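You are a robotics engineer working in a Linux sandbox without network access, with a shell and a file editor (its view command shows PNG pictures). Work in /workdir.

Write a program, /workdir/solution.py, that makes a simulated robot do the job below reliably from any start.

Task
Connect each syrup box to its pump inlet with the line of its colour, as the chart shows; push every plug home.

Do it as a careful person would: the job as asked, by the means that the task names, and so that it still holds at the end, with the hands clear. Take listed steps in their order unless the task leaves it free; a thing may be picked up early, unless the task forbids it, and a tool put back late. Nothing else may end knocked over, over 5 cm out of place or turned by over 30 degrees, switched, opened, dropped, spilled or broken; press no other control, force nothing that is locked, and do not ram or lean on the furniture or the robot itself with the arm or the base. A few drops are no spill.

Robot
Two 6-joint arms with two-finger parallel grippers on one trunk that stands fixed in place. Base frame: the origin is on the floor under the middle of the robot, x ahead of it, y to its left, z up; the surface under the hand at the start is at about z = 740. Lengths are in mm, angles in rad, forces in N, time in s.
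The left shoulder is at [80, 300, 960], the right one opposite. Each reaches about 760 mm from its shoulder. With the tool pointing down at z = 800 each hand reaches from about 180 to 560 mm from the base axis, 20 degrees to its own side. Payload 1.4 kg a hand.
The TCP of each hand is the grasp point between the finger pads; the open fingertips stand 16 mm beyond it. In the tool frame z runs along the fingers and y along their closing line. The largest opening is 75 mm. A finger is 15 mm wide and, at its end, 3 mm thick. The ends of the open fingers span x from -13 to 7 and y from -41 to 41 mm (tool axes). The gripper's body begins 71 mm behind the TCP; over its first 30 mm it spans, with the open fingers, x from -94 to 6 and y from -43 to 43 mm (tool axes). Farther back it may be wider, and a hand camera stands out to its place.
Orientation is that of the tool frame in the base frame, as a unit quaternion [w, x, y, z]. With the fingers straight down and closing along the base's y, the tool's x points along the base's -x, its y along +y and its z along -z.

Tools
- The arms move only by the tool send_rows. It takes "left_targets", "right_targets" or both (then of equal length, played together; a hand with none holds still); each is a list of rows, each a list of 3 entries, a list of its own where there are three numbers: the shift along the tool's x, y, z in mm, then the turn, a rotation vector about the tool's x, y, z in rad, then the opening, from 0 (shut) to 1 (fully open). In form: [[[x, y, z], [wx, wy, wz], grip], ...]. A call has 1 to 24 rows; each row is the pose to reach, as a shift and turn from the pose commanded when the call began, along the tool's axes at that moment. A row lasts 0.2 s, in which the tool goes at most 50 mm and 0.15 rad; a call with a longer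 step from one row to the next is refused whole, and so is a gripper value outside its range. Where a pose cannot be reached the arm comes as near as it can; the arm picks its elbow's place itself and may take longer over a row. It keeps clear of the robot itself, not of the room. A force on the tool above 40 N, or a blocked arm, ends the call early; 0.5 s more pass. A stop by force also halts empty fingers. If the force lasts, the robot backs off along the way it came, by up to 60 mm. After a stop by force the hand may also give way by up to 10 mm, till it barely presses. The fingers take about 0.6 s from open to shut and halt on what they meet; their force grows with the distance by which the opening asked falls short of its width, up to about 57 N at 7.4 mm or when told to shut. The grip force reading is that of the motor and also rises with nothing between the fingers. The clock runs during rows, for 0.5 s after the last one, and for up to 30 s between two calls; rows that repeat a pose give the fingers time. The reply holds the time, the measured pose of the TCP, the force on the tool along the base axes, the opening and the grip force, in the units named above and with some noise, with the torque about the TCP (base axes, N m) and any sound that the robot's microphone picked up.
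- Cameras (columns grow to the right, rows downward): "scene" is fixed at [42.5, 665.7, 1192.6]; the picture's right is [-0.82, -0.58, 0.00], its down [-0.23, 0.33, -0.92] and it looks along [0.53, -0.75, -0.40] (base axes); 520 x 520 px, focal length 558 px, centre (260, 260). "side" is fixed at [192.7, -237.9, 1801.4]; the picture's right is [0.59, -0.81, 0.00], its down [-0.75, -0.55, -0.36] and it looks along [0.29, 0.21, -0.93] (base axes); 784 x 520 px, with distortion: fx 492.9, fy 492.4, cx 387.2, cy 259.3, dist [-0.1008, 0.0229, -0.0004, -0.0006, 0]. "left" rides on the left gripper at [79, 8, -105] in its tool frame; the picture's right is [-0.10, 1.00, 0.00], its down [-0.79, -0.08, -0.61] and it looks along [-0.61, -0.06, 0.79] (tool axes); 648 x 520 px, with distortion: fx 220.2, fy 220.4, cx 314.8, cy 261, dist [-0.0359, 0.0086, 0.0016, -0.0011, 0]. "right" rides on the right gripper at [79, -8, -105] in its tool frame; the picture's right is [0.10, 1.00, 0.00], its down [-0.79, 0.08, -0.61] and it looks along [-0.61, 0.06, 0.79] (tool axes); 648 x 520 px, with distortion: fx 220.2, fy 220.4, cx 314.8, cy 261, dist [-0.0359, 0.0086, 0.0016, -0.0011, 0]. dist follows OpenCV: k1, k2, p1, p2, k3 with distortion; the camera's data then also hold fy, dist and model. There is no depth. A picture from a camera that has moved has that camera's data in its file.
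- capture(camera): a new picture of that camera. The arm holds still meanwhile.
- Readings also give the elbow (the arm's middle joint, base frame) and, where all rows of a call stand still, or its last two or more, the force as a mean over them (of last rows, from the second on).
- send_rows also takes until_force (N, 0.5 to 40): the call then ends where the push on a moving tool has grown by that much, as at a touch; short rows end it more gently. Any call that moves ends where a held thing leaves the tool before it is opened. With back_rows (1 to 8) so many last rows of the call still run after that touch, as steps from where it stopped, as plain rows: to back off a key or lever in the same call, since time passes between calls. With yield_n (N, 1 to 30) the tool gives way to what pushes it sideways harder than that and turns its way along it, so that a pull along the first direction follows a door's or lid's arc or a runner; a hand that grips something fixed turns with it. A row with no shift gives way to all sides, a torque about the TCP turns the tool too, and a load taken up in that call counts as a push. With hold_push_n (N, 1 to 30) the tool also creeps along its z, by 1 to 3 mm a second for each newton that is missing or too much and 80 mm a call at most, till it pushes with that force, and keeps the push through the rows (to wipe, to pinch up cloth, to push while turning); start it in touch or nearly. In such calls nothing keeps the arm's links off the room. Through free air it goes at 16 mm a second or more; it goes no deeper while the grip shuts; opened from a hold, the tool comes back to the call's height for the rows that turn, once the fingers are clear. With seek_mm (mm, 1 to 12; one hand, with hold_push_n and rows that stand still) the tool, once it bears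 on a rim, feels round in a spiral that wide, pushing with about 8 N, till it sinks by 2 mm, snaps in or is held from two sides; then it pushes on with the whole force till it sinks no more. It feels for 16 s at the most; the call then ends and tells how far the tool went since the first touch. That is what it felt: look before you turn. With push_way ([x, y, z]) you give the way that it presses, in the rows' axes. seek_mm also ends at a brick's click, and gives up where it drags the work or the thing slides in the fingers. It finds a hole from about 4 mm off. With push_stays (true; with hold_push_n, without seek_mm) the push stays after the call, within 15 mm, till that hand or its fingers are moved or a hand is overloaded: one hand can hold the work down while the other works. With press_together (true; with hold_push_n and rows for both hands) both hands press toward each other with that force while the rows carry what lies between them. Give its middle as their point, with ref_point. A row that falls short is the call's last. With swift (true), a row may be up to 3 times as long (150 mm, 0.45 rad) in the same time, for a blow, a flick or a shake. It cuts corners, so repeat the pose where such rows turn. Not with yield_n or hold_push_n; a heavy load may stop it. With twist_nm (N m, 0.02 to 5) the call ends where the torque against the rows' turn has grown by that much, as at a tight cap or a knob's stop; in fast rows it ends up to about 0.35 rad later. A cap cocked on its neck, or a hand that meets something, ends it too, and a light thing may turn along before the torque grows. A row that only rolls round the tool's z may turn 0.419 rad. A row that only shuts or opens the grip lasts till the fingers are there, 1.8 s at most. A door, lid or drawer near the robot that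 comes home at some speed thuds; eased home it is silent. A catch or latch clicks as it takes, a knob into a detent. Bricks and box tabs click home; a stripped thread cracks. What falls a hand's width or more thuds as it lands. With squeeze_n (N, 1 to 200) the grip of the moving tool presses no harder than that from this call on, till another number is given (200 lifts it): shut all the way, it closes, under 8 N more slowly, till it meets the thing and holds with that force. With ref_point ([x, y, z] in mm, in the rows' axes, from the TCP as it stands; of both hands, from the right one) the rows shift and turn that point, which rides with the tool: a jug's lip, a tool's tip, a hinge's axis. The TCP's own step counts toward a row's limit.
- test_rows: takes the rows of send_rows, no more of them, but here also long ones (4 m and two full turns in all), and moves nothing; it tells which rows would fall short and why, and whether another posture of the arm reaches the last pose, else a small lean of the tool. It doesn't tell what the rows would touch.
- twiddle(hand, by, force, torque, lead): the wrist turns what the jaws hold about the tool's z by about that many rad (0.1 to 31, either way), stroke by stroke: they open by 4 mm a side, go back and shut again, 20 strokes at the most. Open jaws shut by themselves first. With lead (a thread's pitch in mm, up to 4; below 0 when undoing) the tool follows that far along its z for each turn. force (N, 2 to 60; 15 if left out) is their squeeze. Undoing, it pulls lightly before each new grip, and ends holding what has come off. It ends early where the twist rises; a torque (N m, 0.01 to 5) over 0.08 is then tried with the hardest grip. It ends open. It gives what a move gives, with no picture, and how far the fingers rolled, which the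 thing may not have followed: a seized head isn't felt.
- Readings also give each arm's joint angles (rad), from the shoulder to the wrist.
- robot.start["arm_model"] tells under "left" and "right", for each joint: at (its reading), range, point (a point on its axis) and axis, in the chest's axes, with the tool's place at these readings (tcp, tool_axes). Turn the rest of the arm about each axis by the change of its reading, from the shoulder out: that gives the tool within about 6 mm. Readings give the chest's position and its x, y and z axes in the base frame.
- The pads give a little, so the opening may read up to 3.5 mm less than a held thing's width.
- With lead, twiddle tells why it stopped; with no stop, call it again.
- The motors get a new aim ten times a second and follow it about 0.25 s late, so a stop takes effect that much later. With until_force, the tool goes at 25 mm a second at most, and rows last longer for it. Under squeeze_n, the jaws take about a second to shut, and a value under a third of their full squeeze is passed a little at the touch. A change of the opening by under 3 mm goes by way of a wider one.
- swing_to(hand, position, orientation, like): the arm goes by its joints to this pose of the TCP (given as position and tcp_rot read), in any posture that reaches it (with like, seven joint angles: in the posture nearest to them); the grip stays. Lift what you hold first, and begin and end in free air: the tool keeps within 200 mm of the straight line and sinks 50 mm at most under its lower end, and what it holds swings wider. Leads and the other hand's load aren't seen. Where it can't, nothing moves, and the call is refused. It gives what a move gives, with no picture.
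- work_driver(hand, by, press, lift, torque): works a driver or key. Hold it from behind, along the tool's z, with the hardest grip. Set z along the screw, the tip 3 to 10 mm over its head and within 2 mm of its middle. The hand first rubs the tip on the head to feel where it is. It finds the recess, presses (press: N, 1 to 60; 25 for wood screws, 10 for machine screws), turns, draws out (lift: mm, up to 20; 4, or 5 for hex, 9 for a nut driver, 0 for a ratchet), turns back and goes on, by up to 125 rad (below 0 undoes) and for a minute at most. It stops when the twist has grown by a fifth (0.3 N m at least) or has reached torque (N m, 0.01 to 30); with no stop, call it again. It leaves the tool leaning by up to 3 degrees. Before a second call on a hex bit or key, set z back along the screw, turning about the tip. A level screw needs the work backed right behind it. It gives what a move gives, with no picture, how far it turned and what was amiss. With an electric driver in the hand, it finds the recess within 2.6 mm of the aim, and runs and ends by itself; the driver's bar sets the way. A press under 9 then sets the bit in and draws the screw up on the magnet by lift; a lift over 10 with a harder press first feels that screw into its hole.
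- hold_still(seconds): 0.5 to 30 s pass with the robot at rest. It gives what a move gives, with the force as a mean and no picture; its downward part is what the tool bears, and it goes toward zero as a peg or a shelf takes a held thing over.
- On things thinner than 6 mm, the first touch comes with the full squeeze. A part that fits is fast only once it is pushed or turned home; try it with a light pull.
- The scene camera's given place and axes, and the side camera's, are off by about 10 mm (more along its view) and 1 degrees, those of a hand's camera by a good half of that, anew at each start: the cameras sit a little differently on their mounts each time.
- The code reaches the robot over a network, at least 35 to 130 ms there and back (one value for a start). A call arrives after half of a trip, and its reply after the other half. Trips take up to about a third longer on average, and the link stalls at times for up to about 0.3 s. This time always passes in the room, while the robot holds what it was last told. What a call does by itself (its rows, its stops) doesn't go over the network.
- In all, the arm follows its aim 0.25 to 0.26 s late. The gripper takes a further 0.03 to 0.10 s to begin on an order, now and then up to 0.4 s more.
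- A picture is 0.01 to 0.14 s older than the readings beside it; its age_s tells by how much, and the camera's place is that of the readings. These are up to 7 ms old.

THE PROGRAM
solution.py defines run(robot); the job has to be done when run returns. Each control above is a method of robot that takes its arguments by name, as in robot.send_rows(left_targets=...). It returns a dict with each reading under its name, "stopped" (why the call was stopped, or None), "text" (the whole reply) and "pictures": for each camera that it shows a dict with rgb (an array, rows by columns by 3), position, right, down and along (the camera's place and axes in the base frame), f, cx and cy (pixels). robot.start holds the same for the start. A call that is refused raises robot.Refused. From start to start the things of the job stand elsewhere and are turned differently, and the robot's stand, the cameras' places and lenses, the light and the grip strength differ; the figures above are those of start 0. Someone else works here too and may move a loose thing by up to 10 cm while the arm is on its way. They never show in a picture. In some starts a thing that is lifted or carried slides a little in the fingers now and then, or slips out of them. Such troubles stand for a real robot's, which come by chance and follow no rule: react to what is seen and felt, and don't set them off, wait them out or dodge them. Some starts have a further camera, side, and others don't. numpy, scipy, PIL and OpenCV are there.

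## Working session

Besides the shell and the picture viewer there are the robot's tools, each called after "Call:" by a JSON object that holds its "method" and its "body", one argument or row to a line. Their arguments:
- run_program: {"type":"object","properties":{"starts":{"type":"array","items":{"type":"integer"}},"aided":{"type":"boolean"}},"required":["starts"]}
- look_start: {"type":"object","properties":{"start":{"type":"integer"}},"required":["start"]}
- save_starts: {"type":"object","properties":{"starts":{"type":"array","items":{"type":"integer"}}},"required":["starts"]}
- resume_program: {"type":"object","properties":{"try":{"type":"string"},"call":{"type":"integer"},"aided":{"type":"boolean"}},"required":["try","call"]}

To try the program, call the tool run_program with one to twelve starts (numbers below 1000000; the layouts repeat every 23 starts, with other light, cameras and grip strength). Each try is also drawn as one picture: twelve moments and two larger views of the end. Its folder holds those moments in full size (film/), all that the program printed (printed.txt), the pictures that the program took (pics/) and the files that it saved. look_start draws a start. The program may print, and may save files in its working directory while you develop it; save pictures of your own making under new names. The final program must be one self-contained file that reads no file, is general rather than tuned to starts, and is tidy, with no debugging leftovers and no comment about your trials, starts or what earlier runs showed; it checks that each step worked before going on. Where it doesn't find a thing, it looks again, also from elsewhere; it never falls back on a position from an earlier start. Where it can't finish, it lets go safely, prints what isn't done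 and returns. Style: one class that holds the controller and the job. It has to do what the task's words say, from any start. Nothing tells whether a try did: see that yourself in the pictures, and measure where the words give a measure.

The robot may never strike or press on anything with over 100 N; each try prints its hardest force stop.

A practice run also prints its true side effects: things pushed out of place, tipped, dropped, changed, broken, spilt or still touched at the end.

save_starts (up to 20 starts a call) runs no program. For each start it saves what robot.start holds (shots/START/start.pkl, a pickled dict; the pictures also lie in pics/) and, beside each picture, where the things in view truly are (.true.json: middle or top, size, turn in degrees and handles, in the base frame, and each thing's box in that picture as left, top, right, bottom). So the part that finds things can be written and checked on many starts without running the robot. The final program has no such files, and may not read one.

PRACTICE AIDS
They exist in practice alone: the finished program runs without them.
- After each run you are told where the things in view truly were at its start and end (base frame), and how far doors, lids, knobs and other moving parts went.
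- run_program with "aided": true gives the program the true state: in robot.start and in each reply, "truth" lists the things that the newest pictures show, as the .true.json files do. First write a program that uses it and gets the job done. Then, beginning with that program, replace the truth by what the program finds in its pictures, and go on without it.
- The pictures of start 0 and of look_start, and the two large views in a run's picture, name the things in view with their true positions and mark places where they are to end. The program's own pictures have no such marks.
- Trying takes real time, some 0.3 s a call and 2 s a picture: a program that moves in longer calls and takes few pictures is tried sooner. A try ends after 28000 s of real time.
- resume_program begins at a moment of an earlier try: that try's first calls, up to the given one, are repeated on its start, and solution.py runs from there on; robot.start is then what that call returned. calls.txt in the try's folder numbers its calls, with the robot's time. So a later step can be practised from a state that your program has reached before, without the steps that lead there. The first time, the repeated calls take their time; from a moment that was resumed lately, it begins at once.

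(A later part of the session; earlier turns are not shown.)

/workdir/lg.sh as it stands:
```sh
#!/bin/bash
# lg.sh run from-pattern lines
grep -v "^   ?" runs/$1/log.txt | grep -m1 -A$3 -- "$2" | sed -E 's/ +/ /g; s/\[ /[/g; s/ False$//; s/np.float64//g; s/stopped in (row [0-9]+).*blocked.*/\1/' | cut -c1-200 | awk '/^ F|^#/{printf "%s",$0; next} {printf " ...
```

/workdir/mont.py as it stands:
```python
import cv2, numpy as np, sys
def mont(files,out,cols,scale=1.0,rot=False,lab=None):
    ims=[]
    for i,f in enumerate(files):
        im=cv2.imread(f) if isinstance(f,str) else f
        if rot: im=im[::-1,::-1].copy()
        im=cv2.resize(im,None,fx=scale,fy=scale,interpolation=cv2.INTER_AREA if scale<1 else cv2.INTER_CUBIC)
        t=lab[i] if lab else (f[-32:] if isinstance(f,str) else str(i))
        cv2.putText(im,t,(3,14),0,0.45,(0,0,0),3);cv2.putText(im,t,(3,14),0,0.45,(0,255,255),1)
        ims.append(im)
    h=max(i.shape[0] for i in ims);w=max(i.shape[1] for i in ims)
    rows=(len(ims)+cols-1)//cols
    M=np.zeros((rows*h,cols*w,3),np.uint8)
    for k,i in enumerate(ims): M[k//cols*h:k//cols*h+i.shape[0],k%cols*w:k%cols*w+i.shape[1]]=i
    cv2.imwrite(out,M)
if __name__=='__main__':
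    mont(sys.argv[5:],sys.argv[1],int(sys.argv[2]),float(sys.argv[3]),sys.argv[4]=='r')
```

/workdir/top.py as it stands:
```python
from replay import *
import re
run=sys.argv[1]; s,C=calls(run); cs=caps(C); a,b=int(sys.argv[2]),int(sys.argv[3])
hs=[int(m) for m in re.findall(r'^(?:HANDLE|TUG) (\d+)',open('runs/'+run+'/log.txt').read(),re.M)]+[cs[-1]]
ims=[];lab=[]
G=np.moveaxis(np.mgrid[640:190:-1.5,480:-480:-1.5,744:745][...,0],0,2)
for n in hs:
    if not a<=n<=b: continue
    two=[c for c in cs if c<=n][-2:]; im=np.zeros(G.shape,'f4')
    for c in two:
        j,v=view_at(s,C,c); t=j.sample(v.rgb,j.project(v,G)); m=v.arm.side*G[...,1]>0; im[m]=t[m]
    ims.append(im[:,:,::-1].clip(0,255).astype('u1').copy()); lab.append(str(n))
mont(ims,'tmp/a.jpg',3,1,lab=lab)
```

```bash
cd /workdir && ./lg.sh 027_start2302 "HANDLE 485" 120; python3 replay.py 027_start2302 485 602
```

```text
HANDLE 485 718.6 orange orange ('right', 1, 42) lean0 sk0 o33 direct 0.0
 look_for 487 0.04 [(array([1.42, -0.7 , -0.55]), -41, (1.36), (0.81))]
 clasp 491 ('right', 1, 42) lean0 sk0 o33 direct 0.0 -3.0 [2.63 -0.04 3.02] width 16.7
 present 496 True [552.52 -310.45 0. ] held [-6.08 -0. 15.35] 42.4
 hold 496 [0. 0. 0.75] 0.0 0.61
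 gap 11 499 True [-14.22 -0.48 -1.52] [-0.7 -2.44 -6.93 3.93 -7.02 0.49]
 gap 5 501 True [-6.56 -1.53 1.27] [-0.07 -1.38 -8.98 4.59 -8.61 -0.22]
 hold 501 [0. 0. 0.] 1.75 0.95
 peck 502 [0. 1.6] [-2.39 0.24 1.29]
 peck 503 [0. 1.6] [2.61 0.03 1.83] F 3.0 [0.91 -0.02 3.46] [-4.5, 0.5, 0.8] F 6.5 [3.05 0.08 3.97] [-8.4, -0.3, 0.4] F 10.0 [7.69 0.18 4.5 ] [-10.1, 0.8, -1.5] F 10.0 [8.65 0.09 4.65] [-14.6, 0.3, 0.2]
 hard 508 [-24.8, 1.2, 2.0] [-24.34, 0.05, 2.45] [3.92 0.05 3.34] [0.24 -0.53 0.21] F 18.0 [7.97 -1. 2.85] [-4.4, 0.0, 3.8]#510 STOPPED row 8
 hard 512 [-2.4, -0.2, 3.5] [-34.47, -0.12, 7.33] [0.45 -0.77 2.13] [0.2 5.16 0. ] F 22.0 [7.54 -0.84 0.04] [-3.0, -0.7, 2.7]#514 STOPPED stopped in row 8 (right hand): the force on the tool passed its limit at 40 N (the readings are from after the stop); the commanded pose is now the measured one
 hard 516 [-1.8, 0.2, 1.7] [-34.47, -0.12, 7.33] [0.2 -0.87 2.78] [0.2 6.36 0.01] F 26.0 [6.94 -1.41 0.15] [-2.0, 0.3, 0.6] F -2.5 [5.76 -1.21 0.77] [4.7, -0.5, -2.2]
 INSERT FAILED 522
HANDLE 527 774.2 orange orange push_home
 at 0.9166666666666666 [-3.57 0.27 -1.05] F 3.0 [11.13 0.7 -0.8 ] [-6.5, -1.2, -0.7] F 6.5 [12.29 -0.22 0.07] [-8.6, -0.1, -0.8] F 10.0 [13.81 0.53 0.66] [-11.9, 0.3, -0.6]
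 hard 535 [-24.6, -0.7, 3.3] [-25.46, -0.69, 2.99] [3.68 -0.52 3.57] [-0.39 0.25 0.34] F 18.0 [12.96 -0.65 -1.44] [-3.5, 0.7, 4.2]#537 STOPPED row 9
 hard 539 [-4.0, -0.4, 4.0] [-36.18, -1.03, 8.39] [-0.32 -2.35 2.65] [-0.52 5.24 -0.02] F 22.0 [11.91 -1.52 -2.95] [-2.6, -0.3, 3.7]#541 STOPPED stopped in row 8 (right hand): the force on the tool passed its limit at 40 N (the readings are from after the stop); the commanded pose is now the measured one
 hard 543 [-3.7, -0.7, 4.6] [-36.18, -1.03, 8.39] [0.77 -2.11 3.79] [-0.3 7.06 -0.27] F 26.0 [11.47 -1.81 -3.42] [-3.5, -0.1, 3.9]
HANDLE 552 805.1 orange orange push_home
 at 0.9166666666666666 [-3.7 0.16 -1.19] F 3.0 [10.86 0.7 0.28] [-4.4, -0.4, -0.5] F 6.5 [11.76 0.84 0.86] [-8.8, -0.9, -1.6] F 10.0 [12.77 1.09 1.47] [-13.2, -0.7, -0.1]
 hard 560 [-24.5, -0.4, 2.9] [-25.19, -1.06, 2.97] [3.56 -0.74 3.38] [-0.35 -0.06 0.24] F 18.0 [12.05 -0.29 -0.79] [-4.7, -0.9, 2.9]#562 STOPPED row 9
 hard 564 [-3.4, -0.1, 5.0] [-34.59, -0.69, 7.39] [0.15 -2.86 1.31] [-0.59 5.19 -0.16] F 22.0 [11.25 -1.59 -3.85] [-1.9, 0.0, 4.8]#566 STOPPED stopped in row 9 (right hand): the force on the tool passed its limit at 40 N (the readings are from after the stop); the commanded pose is now the measured one
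 hard 568 [-2.6, 0.2, 3.4] [-39.63, 0.83, 7.83] [0.78 -2.08 2.56] [-0.32 7.23 -0.27] F 26.0 [10.87 -1.65 -4.75] [-3.3, -0.2, 2.4]
HANDLE 577 835.9 orange orange push_home
 at 0.9375 [-5.37 -0.27 -0.69] F 3.0 [9.14 0.66 2.27] [-6.5, -0.7, 0.9] F 6.5 [10.12 0.8 2.64] [-12.0, -0.9, 2.9] F 10.0 [11.01 0.81 3.63] [-14.2, 0.2, 0.5]
 hard 585 [-24.3, 0.5, 3.5] [-25.39, -0.68, 3.35] [3.38 -0.3 3.26] [0.17 -0.01 0.32] F 18.0 [9.73 -0.34 1.48] [-4.7, 0.0, 4.7]#587 STOPPED row 9
 hard 589 [-2.7, 0.5, 3.7] [-33.94, -0.41, 6.71] [0.92 -2.43 -0.55] [-0.08 4.99 0.03] F 22.0 [9.88 -1.63 -3.23] [-1.0, -0.5, 2.4]#591 STOPPED row 9
 hard 593 [-0.8, 0.2, 1.1] [-37.33, 0.14, 7.57] [2.89 -1.8 1.65] [0.03 6.56 0.08] F 26.0 [11.6 -0.95 -4.57] [-1.3, -0.2, 1.8]
END 871.2 [('orange', 'orange')]
```

View /workdir/tmp/a.jpg

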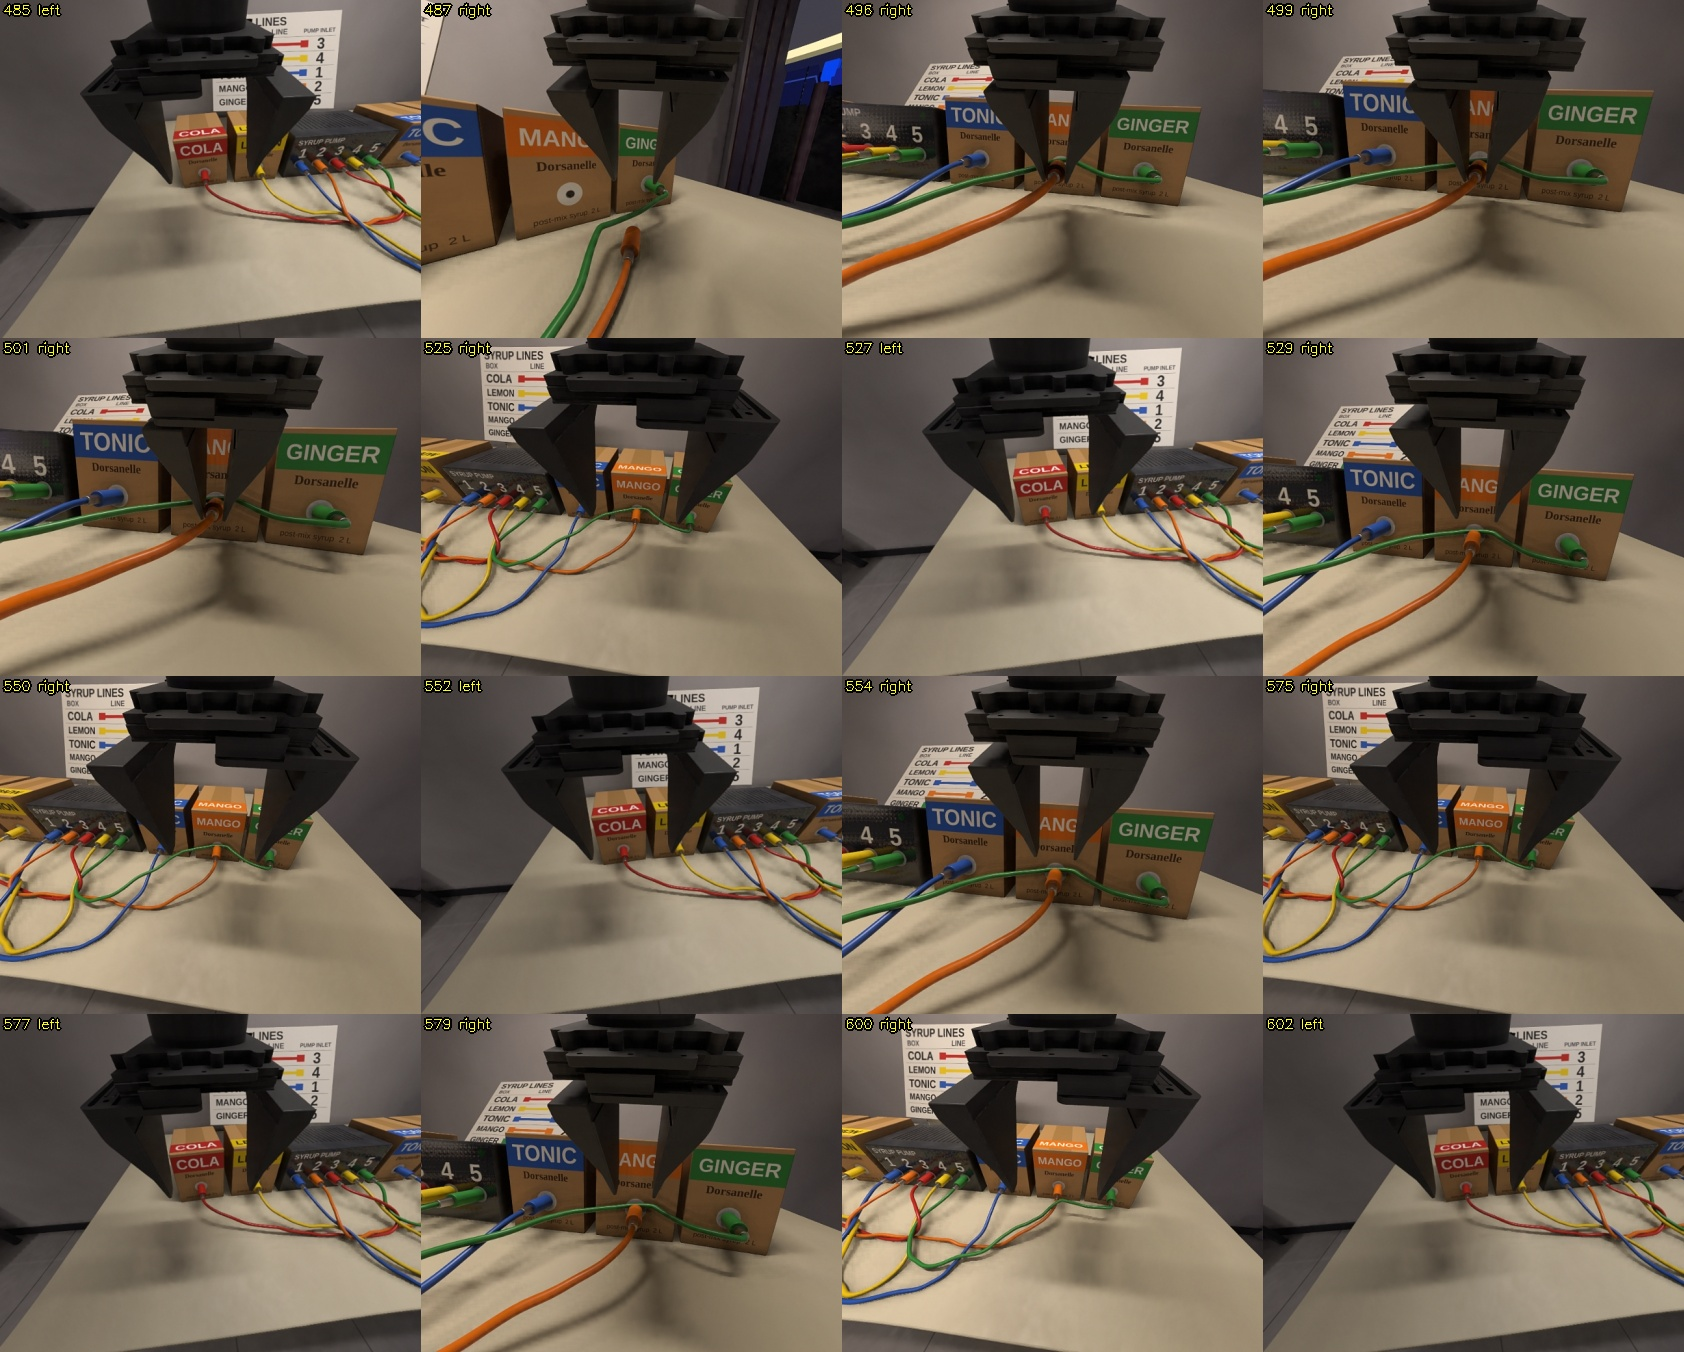

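```bash
cd /workdir && python3 top.py 027_start2572 0 480; grep -E "^   \?|^HANDLE" runs/027_start2572/log.txt | head -66 | sed -E 's/ +/ /g' | cut -c1-110
```

```text
 ? red pump [ 516. -500. 749.] -80 1.42 ('right', 1, 42) lean10 sk0 o33 direct 0.3 -1.2
 ? red red [435. 95. 749.] 98 1.37 ('right', 1, 25) lean0 sk0 o33 relay 3.5 16.3
 ? yellow pump [ 523. -371. 749.] -72 1.36 ('right', 1, 42) lean20 sk0 o33 direct 0.7 -0.8
 ? yellow yellow [508. 223. 749.] 79 1.16 ('left', 1, 42) lean-10 sk0 o33 direct 0.3 9.2
 ? blue blue [ 352. -372. 749.] -90 1.43 ('right', 1, 42) lean0 sk0 o33 direct 0.0 8.8
 ? blue pump [362. 228. 749.] 89 1.43 ('left', 1, 42) lean0 sk-13 o35 direct 0.4 -2.6
 ? orange orange [ 524. -298. 749.] -85 1.42 ('right', 1, 42) lean20 sk0 o33 direct 0.7 16.5
 ? orange pump [489. 298. 749.] 84 1.3 ('left', 1, 42) lean-10 sk0 o33 direct 0.3 -1.2
 ? green green [ 398. -356. 749.] -93 1.47 ('right', 1, 42) lean0 sk0 o33 direct 0.0 16.5
 ? green pump [426. 243. 749.] 87 1.41 ('left', 1, 42) lean0 sk0 o33 direct 0.0 0.0
HANDLE 31 46.8 blue pump ('left', 1, 42) lean0 sk-13 o35 direct 0.4
 ? red pump [ 517. -503. 749.] -81 1.49 ('right', 1, 42) lean10 sk0 o33 direct 0.3 -1.2
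 ? red red [435. 93. 749.] 98 1.26 ('right', 1, 25) lean0 sk0 o33 relay 3.5 16.5
 ? yellow pump [ 524. -374. 749.] -75 1.36 ('right', 1, 42) lean20 sk0 o33 direct 0.7 -0.8
 ? yellow yellow [509. 220. 749.] 77 1.16 ('left', 1, 42) lean-10 sk0 o33 direct 0.3 9.2
 ? blue blue [ 351. -370. 749.] -89 1.42 ('right', 1, 42) lean0 sk0 o33 direct 0.0 0.7
 ? orange orange [ 524. -301. 749.] -84 1.42 ('right', 1, 42) lean20 sk0 o33 direct 0.7 16.5
 ? orange pump [490. 296. 749.] 83 1.34 ('left', 1, 42) lean-10 sk0 o33 direct 0.3 -1.2
 ? green green [ 398. -359. 749.] -92 1.44 ('right', 1, 42) lean0 sk0 o33 direct 0.0 16.5
 ? green pump [426. 241. 749.] 88 1.42 ('left', 1, 42) lean0 sk0 o33 direct 0.0 0.0
HANDLE 64 95.2 red pump ('right', 1, 42) lean10 sk0 o33 direct 0.3
 ? red red [429. 94. 749.] 102 1.24 ('right', 1, 25) lean0 sk0 o33 relay 3.5 2.6
 ? yellow pump [ 523. -372. 749.] -72 1.41 ('right', 1, 42) lean20 sk0 o33 direct 0.7 -0.8
 ? yellow yellow [507. 223. 749.] 81 1.13 ('left', 1, 42) lean-10 sk0 o33 direct 0.3 9.4
 ? blue blue [ 351. -368. 749.] -90 1.44 ('right', 1, 42) lean0 sk0 o33 direct 0.0 0.7
 ? orange orange [ 524. -299. 749.] -84 1.45 ('right', 1, 42) lean20 sk0 o33 direct 0.7 16.5
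 ? orange pump [491. 297. 749.] 85 1.28 ('left', 1, 42) lean-10 sk0 o33 direct 0.3 -1.2
 ? green green [ 397. -357. 749.] -92 1.48 ('right', 1, 42) lean0 sk0 o33 direct 0.0 12.5
 ? green pump [427. 243. 749.] 88 1.37 ('left', 1, 42) lean0 sk0 o33 direct 0.0 0.0
HANDLE 106 159.0 orange pump ('left', 1, 42) lean-10 sk0 o33 direct 0.3
 ? red red [448. 86. 749.] 109 1.0 ('right', 1, 25) lean0 sk0 o33 relay 3.5 4.2
 ? yellow pump [ 524. -372. 749.] -75 1.32 ('right', 1, 42) lean20 sk0 o33 direct 0.7 -0.8
 ? yellow yellow [507. 221. 749.] 74 1.29 ('left', 1, 42) lean-10 sk0 o33 direct 0.3 8.8
 ? blue blue [ 352. -369. 749.] -89 1.43 ('right', 1, 42) lean0 sk0 o33 direct 0.0 0.8
 ? orange orange [ 523. -291. 749.] -87 1.42 ('right', 1, 42) lean20 sk13 o35 direct 1.1 8.9
 ? green green [ 398. -357. 749.] -92 1.48 ('right', 1, 42) lean0 sk0 o33 direct 0.0 12.5
 ? green pump [427. 242. 749.] 86 1.38 ('left', 1, 42) lean0 sk0 o33 direct 0.0 0.0
HANDLE 140 209.8 yellow pump ('right', 1, 42) lean20 sk0 o33 direct 0.7
 ? red red [456. 75. 749.] 116 1.05 ('right', 1, 25) lean0 sk-13 o35 relay 3.9 4.0
 ? yellow yellow [468. 222. 749.] 104 1.36 ('left', 1, 42) lean0 sk-26 o39 direct 0.9 2.0
 ? blue blue [ 351. -369. 749.] -89 1.43 ('right', 1, 42) lean0 sk0 o33 direct 0.0 0.7
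 ? orange orange [ 521. -290. 749.] -90 1.36 ('right', 1, 42) lean20 sk13 o35 direct 1.1 4.1
 ? green green [ 397. -357. 749.] -92 1.49 ('right', 1, 42) lean0 sk0 o33 direct 0.0 12.5
 ? green pump [427. 242. 749.] 88 1.36 ('left', 1, 42) lean0 sk0 o33 direct 0.0 0.0
HANDLE 177 264.9 green pump ('left', 1, 42) lean0 sk0 o33 direct 0.0
 ? red red [456. 81. 749.] 106 1.15 ('right', 1, 25) lean-10 sk0 o33 relay 3.8 3.4
 ? yellow yellow [469. 210. 749.] 106 1.38 ('left', 1, 42) lean0 sk-26 o39 direct 0.9 1.3
 ? blue blue [ 350. -370. 749.] -87 1.45 ('right', 1, 42) lean0 sk0 o33 direct 0.0 0.7
 ? orange orange [ 520. -292. 749.] -91 1.41 ('right', 1, 42) lean20 sk13 o35 direct 1.1 4.1
 ? green green [ 397. -373. 749.] -106 1.43 ('right', 1, 42) lean-10 sk0 o33 direct 0.3 4.8
HANDLE 217 329.5 blue blue ('right', 1, 42) lean0 sk0 o33 direct 0.0
 ? red red [456. 82. 749.] 106 1.17 ('right', 1, 25) lean-10 sk0 o33 relay 3.8 3.4
 ? yellow yellow [469. 210. 749.] 107 1.37 ('left', 1, 42) lean0 sk-26 o39 direct 0.9 1.3
 ? orange orange [ 521. -292. 749.] -91 1.39 ('right', 1, 42) lean20 sk13 o35 direct 1.1 1.6
 ? green green [ 397. -373. 749.] -107 1.46 ('right', 1, 42) lean-10 sk0 o33 direct 0.3 4.8
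HANDLE 255 382.8 yellow yellow ('left', 1, 42) lean0 sk-26 o39 direct 0.9
 ? red red [458. 29. 749.] -161 0.75 ('left', -1, 25) lean0 sk0 o33 relay 4.0 4.6
 ? orange orange [ 521. -292. 749.] -91 1.38 ('right', 1, 42) lean20 sk13 o35 direct 1.1 1.6
 ? green green [ 398. -373. 749.] -108 1.46 ('right', 1, 42) lean-10 sk0 o33 direct 0.3 4.8
HANDLE 289 430.9 orange orange ('right', 1, 42) lean20 sk13 o35 direct 1.1
 ? red red [476. -93. 749.] -97 0.72 ('left', 1, 42) lean10 sk13 o35 direct 0.8 -1.0
 ? green green [ 401. -382. 749.] -102 1.49 ('right', 1, 42) lean0 sk0 o33 direct 0.0 2.0
HANDLE 322 476.1 red red ('left', 1, 42) lean10 sk13 o35 direct 0.8
 ? red red [461. 55. 749.] 100 0.84 ('right', 1, 25) lean0 sk0 o33 relay 3.5 3.9
 ? green green [ 403. -390. 749.] -89 1.44 ('right', 1, 42) lean0 sk0 o33 direct 0.0 2.0
HANDLE 336 500.4 green green ('right', 1, 42) lean0 sk0 o33 direct 0.0
```

View /workdir/tmp/a.jpg

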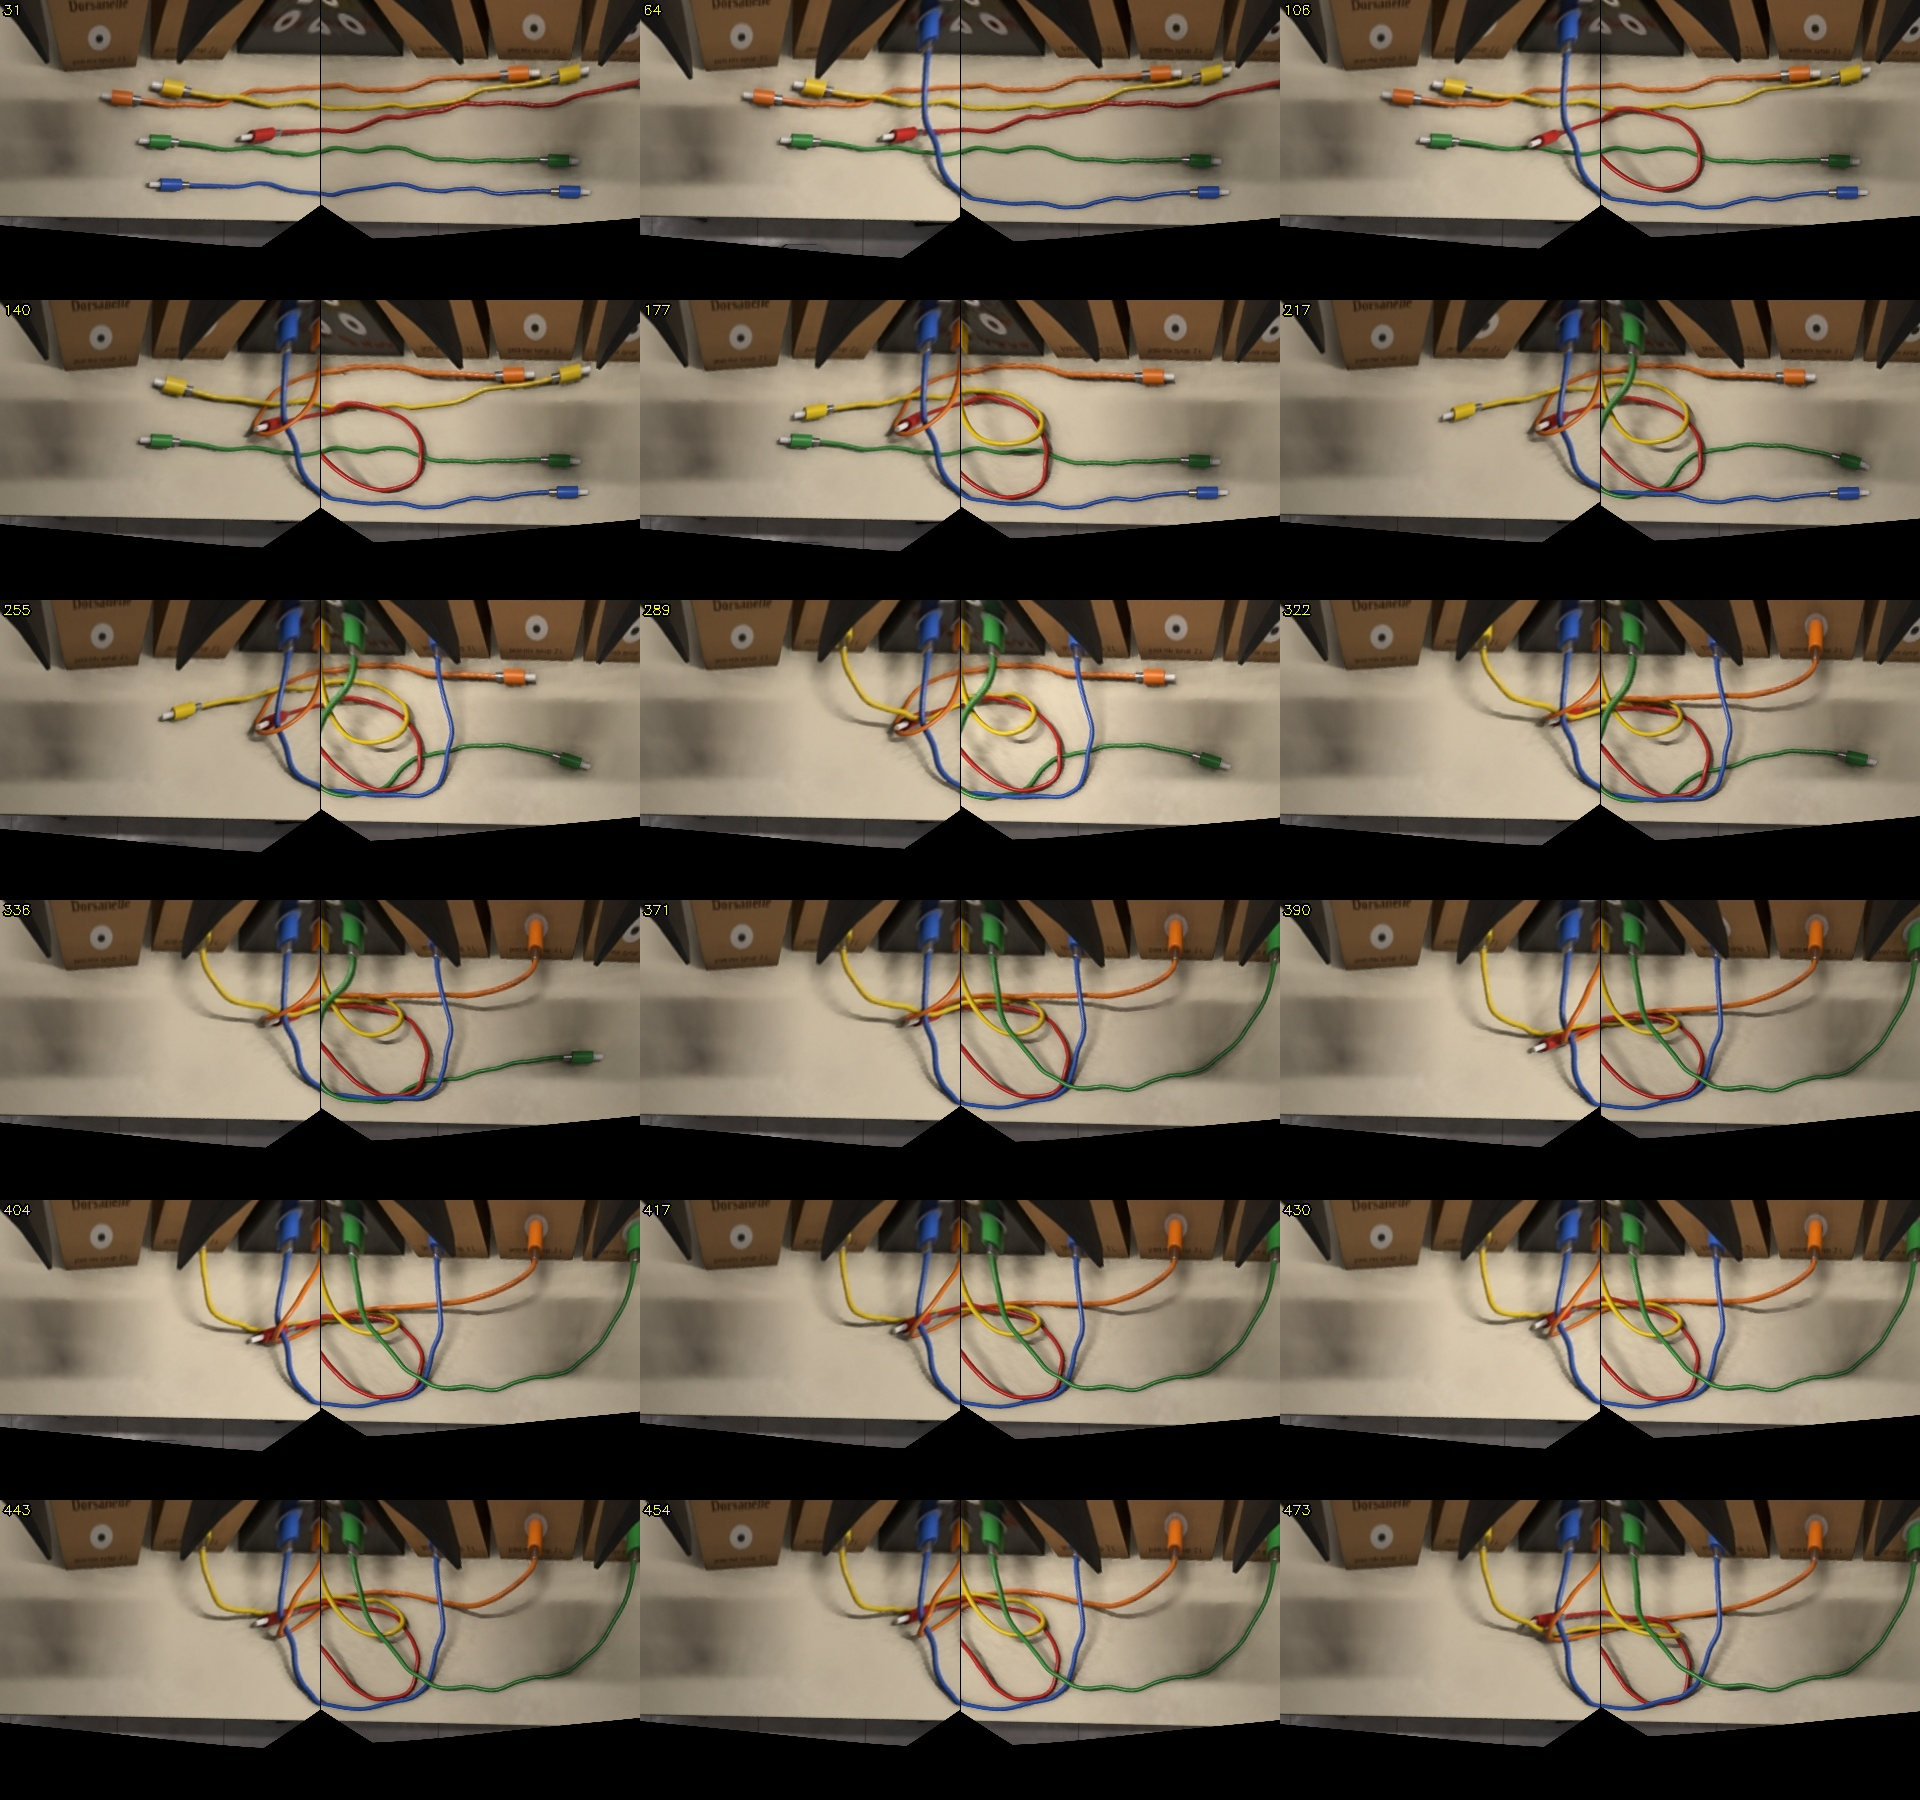

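```bash
cd /workdir && ls && wc -l parts/* && cat parts/7job.py
```

```text
__pycache__
base.py
cam.py
dev.py
e1.py
e10.py
e11.py
e12.py
e13.py
e14.py
e2.py
e3.py
e4.py
e5.py
e6.py
e7.py
e8.py
e9.py
ed.py
final.py
kin.py
lg.sh
mk.sh
mont.py
parts
pics
replay.py
runs
shots
sm.py
solution.py
start0
t_a.py
t_b.py
t_block.py
t_c.py
t_chart.py
t_col.py
t_cov.py
t_d.py
t_dim.py
t_disp.py
t_end.py
t_f.py
t_find.py
t_fing.py
t_fling.py
t_held.py
t_hold.py
t_hold2.py
t_hold3.py
t_hold4.py
t_hold5.py
t_hold6.py
t_hold7.py
t_hov.py
t_ik.py
t_kin.py
t_load.py
t_mock.py
t_mod.py
t_moved.py
t_near.py
t_nip.py
t_ord.py
t_out.py
t_peck.py
t_pk2.py
t_plan.py
t_plug.py
t_port.py
t_rect.py
t_reg.py
t_rel.py
t_sd.py
t_sp2.py
t_spot.py
t_stiff.py
t_tilt.py
t_tipd.py
t_tr.py
t_v.py
tmp
top.py
v_.py
vis.py
  101 parts/0head.py
  250 parts/1motion.py
  396 parts/2vision.py
  121 parts/3plugs.py
   48 parts/4chart.py
  247 parts/5plan.py
  341 parts/6handle.py
  212 parts/7job.py
 1716 total
    # --------------------------------------------------------------------- job

    def station(self, arm, x, y, z, heading, tilt):
        """Goes to a place over the table; y and heading (in degrees) count toward its side."""
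        return self.travel(arm, (np.array([x, arm.side * y, z], float),
                                 self.attitude(arm.side * heading * DEG, tilt * DEG)))

    def make_way(self, arm, *places):
        """Takes the other hand aside if an arm is to go far over to its side."""
        for other in self.arms.values():
            reach = max(other.side * place[1] for place in places)
            if other is not arm and other.side * self.pose(other)[0][1] < reach + 280:
                self.station(other, 340, min(reach + 320, 500), 940, 0, 15)

    def look_from(self, arm, *place):
        if self.station(arm, *place) and arm.opening < 75:
            self.grip(arm, 75)
        view = self.look(arm, search=True)
        self.map_table(view)
        return view

    def survey(self):
        """Calibrates the cameras, finds boxes and pump, and reads the chart."""
        for arm in self.arms.values():
            self.rest(arm)
            self.station(arm, *APART)
        for arm in self.arms.values():
            for place in SURVEY:
                if self.calibrate_mount(self.snap(arm)):
                    break
                self.station(arm, *place)
        for attempt, places in enumerate((SURVEY, FARTHER_OUT, SURVEY)):
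            for arm in self.arms.values():
                for place in places:
                    self.look_from(arm, *place)
                if "pump" in self.found:
                    x, y, _ = self.front("pump")[0]
                    self.look_from(arm, x - 80, 230, 830, 0, 38)
                    if not self.inlets():
                        aside = max(arm.side * (y - 80), 40) + 50 * attempt
                        self.read_chart(self.look_from(arm, x - 50, aside, 1090, 0, 60))
                self.station(arm, *APART)
            if self.inlets() and len(self.found) == len(FRONTS):
                break
        for colour, inlet in (self.inlets() or {}).items():
            self.ports += [Record(colour=colour, front=front, index=index, done=False,
                                  filled=False, missed=0, tries=0, guesses=0, pushes=0, spots=[])
                           for front, index in ((colour, 2), ("pump", inlet))
                           if colour in self.found]

    def check_port(self, views, port):
        """Notes whether a plug sticks in a port; one that is seen to be gone is to do again."""
        centre = self.seat(port)[0]
        fits = [self.plug_at(view, port).fit for view in views
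                if port.front in view.seen and np.linalg.norm(centre - view.eye) < 520
                and self.in_sight(view, self.plug_corners(*self.seat(port)), view.hand).all()]
        if fits:
            port.filled = max(fits) > SEEN
            port.missed = port.missed + 1 if port.done and max(fits) < 0.12 else 0
            if port.missed: log('  missed', port.colour, port.front, fits)
            if port.missed > 1:
                port.done = False

    def scan(self, outlook):
        """Looks over the table with both hands; gives each loose plug with its port."""
        views = [self.look_from(arm, self.row() + outlook[0], *outlook[1:])
                 for arm in sorted(self.arms.values(), key=lambda arm: self.pose(arm)[0][2])]
        for port in self.ports:
            self.check_port(views, port)
        pairs = []
        for colour in COLOURS:
            self.ground[colour] = np.max(
                [self.sample(view.loose[colour], self.project(view, GRID + 4 * Z))
                 * (view.arm.side * GRID[..., 1] > -80) for view in views], axis=0)
            ports = [port for port in self.ports
                     if port.colour == colour and not (port.done or port.filled)]
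            if not ports:
                continue
            seen = [plug for view in views for plug in self.find_plugs(view, colour)]
            plugs = []
            for plug in sorted(seen, key=lambda plug: plug.distance / 2000 - plug.quality):
                if plug.quality > LIKELY and all(
                        np.linalg.norm(plug.centre - other.centre) > 25 for other in plugs):
                    plugs.append(plug)
            plugs = plugs[:len(ports)]
            order = min(itertools.permutations(ports), key=lambda order: sum(
                (plug.centre[1] - self.seat(port)[0][1]) ** 2 for plug, port in zip(plugs, order)))
            pairs += zip(plugs, order)
        return pairs

    def rank(self, plug, port, grasp, others):
        """How late a plug should be taken.

        First come plugs that other lines might push off the table or against a front, or drag
        under the plugs in the pump. Else the work goes from the pump outward: a line's box end
        drags its pump end under the others, and a connected line hangs before the inner boxes.
        """
        out = self.row() - plug.centre[0]
        at_edge = np.clip((out - 160) / 50, 0, 1)
        cost = (5 * self.on_grid(self.crowding(plug.colour), plug.centre - 8 * plug.axis)[0]
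                + 6 * max(1.2 - plug.quality, 0) - 1.5 * (out < 80))
        if grasp and grasp.direct:
            cost += 4 * sum(np.all(np.abs(other.centre - self.seat(port)[0] + 30 * X)[:2] < 65)
                            for other, _ in others)
        if port.front == "pump":
            return cost + (min(grasp.cost, 1.0) if grasp else 3.0) - 5 * at_edge
        ys = {name: self.front(name)[0][1] for name in self.found}
        low, high = sorted((ys[port.front], ys["pump"]))
        cost += 2 + (grasp.cost if grasp else 4.5) - 1.5 * at_edge - 4 * (out > EDGE - 5)
        cost += 2.5 * any(low < ys[its.front] < high for _, its in others)
        if any(other.colour == plug.colour for other, _ in others):
            return cost + 8
        return cost - bool(grasp) * np.clip((235 - abs(plug.centre[1] - ys["pump"])) / 15, 0, 6)

    def choose(self, pairs):
        """The plug to take next, with its port and its grasp; with none, its line is tugged."""
        options = []
        for plug, port in pairs:
            setbacks = self.setbacks(plug)
            if setbacks > 6:
                continue
            hanging = plug.quality < SURE and self.row() - plug.centre[0] > EDGE
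            arms = [] if hanging or setbacks in (3, 5) else self.arms.values()
            grasp = self.choose_grasp(plug, port, arms)
            others = [(other, its) for other, its in pairs if other is not plug]
            cost = self.rank(plug, port, grasp, others) + 1.5 * port.tries + 2 * setbacks
            log('   ?', plug.colour, port.front, plug.centre.round(), round(self.heading_of(plug.axis) / DEG), round(plug.quality, 2), G(grasp), round(cost, 1))
            options.append((cost, plug, port, grasp))
        return min(options, key=lambda option: option[0])[1:] if options else None

    def handle(self, plug, port, grasp):
        """Takes a plug and pushes it home, or else brings it where it is easier to take."""
        if not grasp:
            self.failed.append((plug.centre, None))
            return self.tug(port, plug.centre)
        arm, way = grasp.arm, (grasp.arm.name, grasp.sense)
        log('HANDLE', self.robot.n, self.reading['clock'], plug.colour, port.front, G(grasp))
        self.make_way(arm, plug.centre, self.seat(port)[0])
        grasp = self.pick(plug, port, grasp)
        if not grasp: log(' PICK FAILED')
        if not (grasp and grasp.direct):
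            self.failed.append((plug.centre, way))
        if grasp:
            arm.leash = min(LEAST_LAG + 5 * port.tries, MOST_LAG)
            port.tries += 1 if grasp.direct else 0.3
            if grasp.direct:
                self.plug_in(arm, port)
                log(' DONE' if port.done else ' INSERT FAILED', self.robot.n)
        if arm.held:
            self.set_down(arm, port)

    def fish(self, port, pairs):
        """Tugs at a line whose plug for a port is not found, far from its other end."""
        port.tries += 1
        line = GRID[(cv2.GaussianBlur(self.ground[port.colour], (0, 0), 1.5) > 0.5)
                    & (GRID[..., 0] < self.row())]
        others = [self.seat(other)[0] for other in self.ports
                  if other.colour == port.colour and other is not port]
        others += [plug.centre for plug, other in pairs
                   if other.colour == port.colour and other is not port]
        if len(line):
            self.tug(port, line[np.linalg.norm(line - others[-1], axis=1).argmax()])

    def work(self):
        """Looks and acts by turns; where there is nothing to take, it looks from elsewhere."""
        idle = 0
        while self.reading["clock"] < TIME_LIMIT and idle < 5 * len(OUTLOOKS):
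            pairs = self.scan(OUTLOOKS[idle % len(OUTLOOKS)])
            left = [port for port in self.ports if not port.done and port.pushes < 3]
            if not left and not any(port.missed for port in self.ports):
                return
            stuck = [port for port in left if port.filled and port.tries < 8]
            choice = None if stuck else self.choose(pairs)
            idle = 0 if stuck or choice else idle + 1
            if stuck:
                stuck[0].tries += 1
                self.push_home(stuck[0])
            elif choice:
                plug, port, grasp = choice
                port.guesses += plug.quality < SURE
                if plug.quality < SURE and port.guesses % 4 == 0:
                    self.fish(port, pairs)
                else:
                    self.handle(plug, port, grasp)
            elif left and idle % len(OUTLOOKS) == 1 and idle > 1:
                self.fish(min(left, key=lambda port: port.tries), pairs)

    def finish(self):
        """Lets go, takes the hands clear and tells what is not done."""
        for arm in self.arms.values():
            if arm.held:
                self.lower(arm)
            elif arm.opening == 0:
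                self.let_go(arm, 45 * Z)
            if self.pose(arm)[0][2] < TABLE + 150:
                self.station(arm, *APART)
        missing = [f"{name} front not found" for name in FRONTS if name not in self.found]
        if not self.inlets():
            missing.append("chart not read")
        missing += [f"{port.colour} line not home in the {port.front} socket"
                    for port in self.ports if not port.done]
        print("Not done: " + "; ".join(missing) if missing else "Every plug snapped home.")

    def run(self):
        try:
            self.survey()
            log((self.state[26:].reshape(6,3)*[1,1,57.3]).round().tolist(), self.inlets())
            self.work()
        except (self.robot.Refused, ValueError, LookupError, cv2.error) as error:
            log(traceback.format_exc())
            print(f"Stopped early: {error}")
        self.finish()
```

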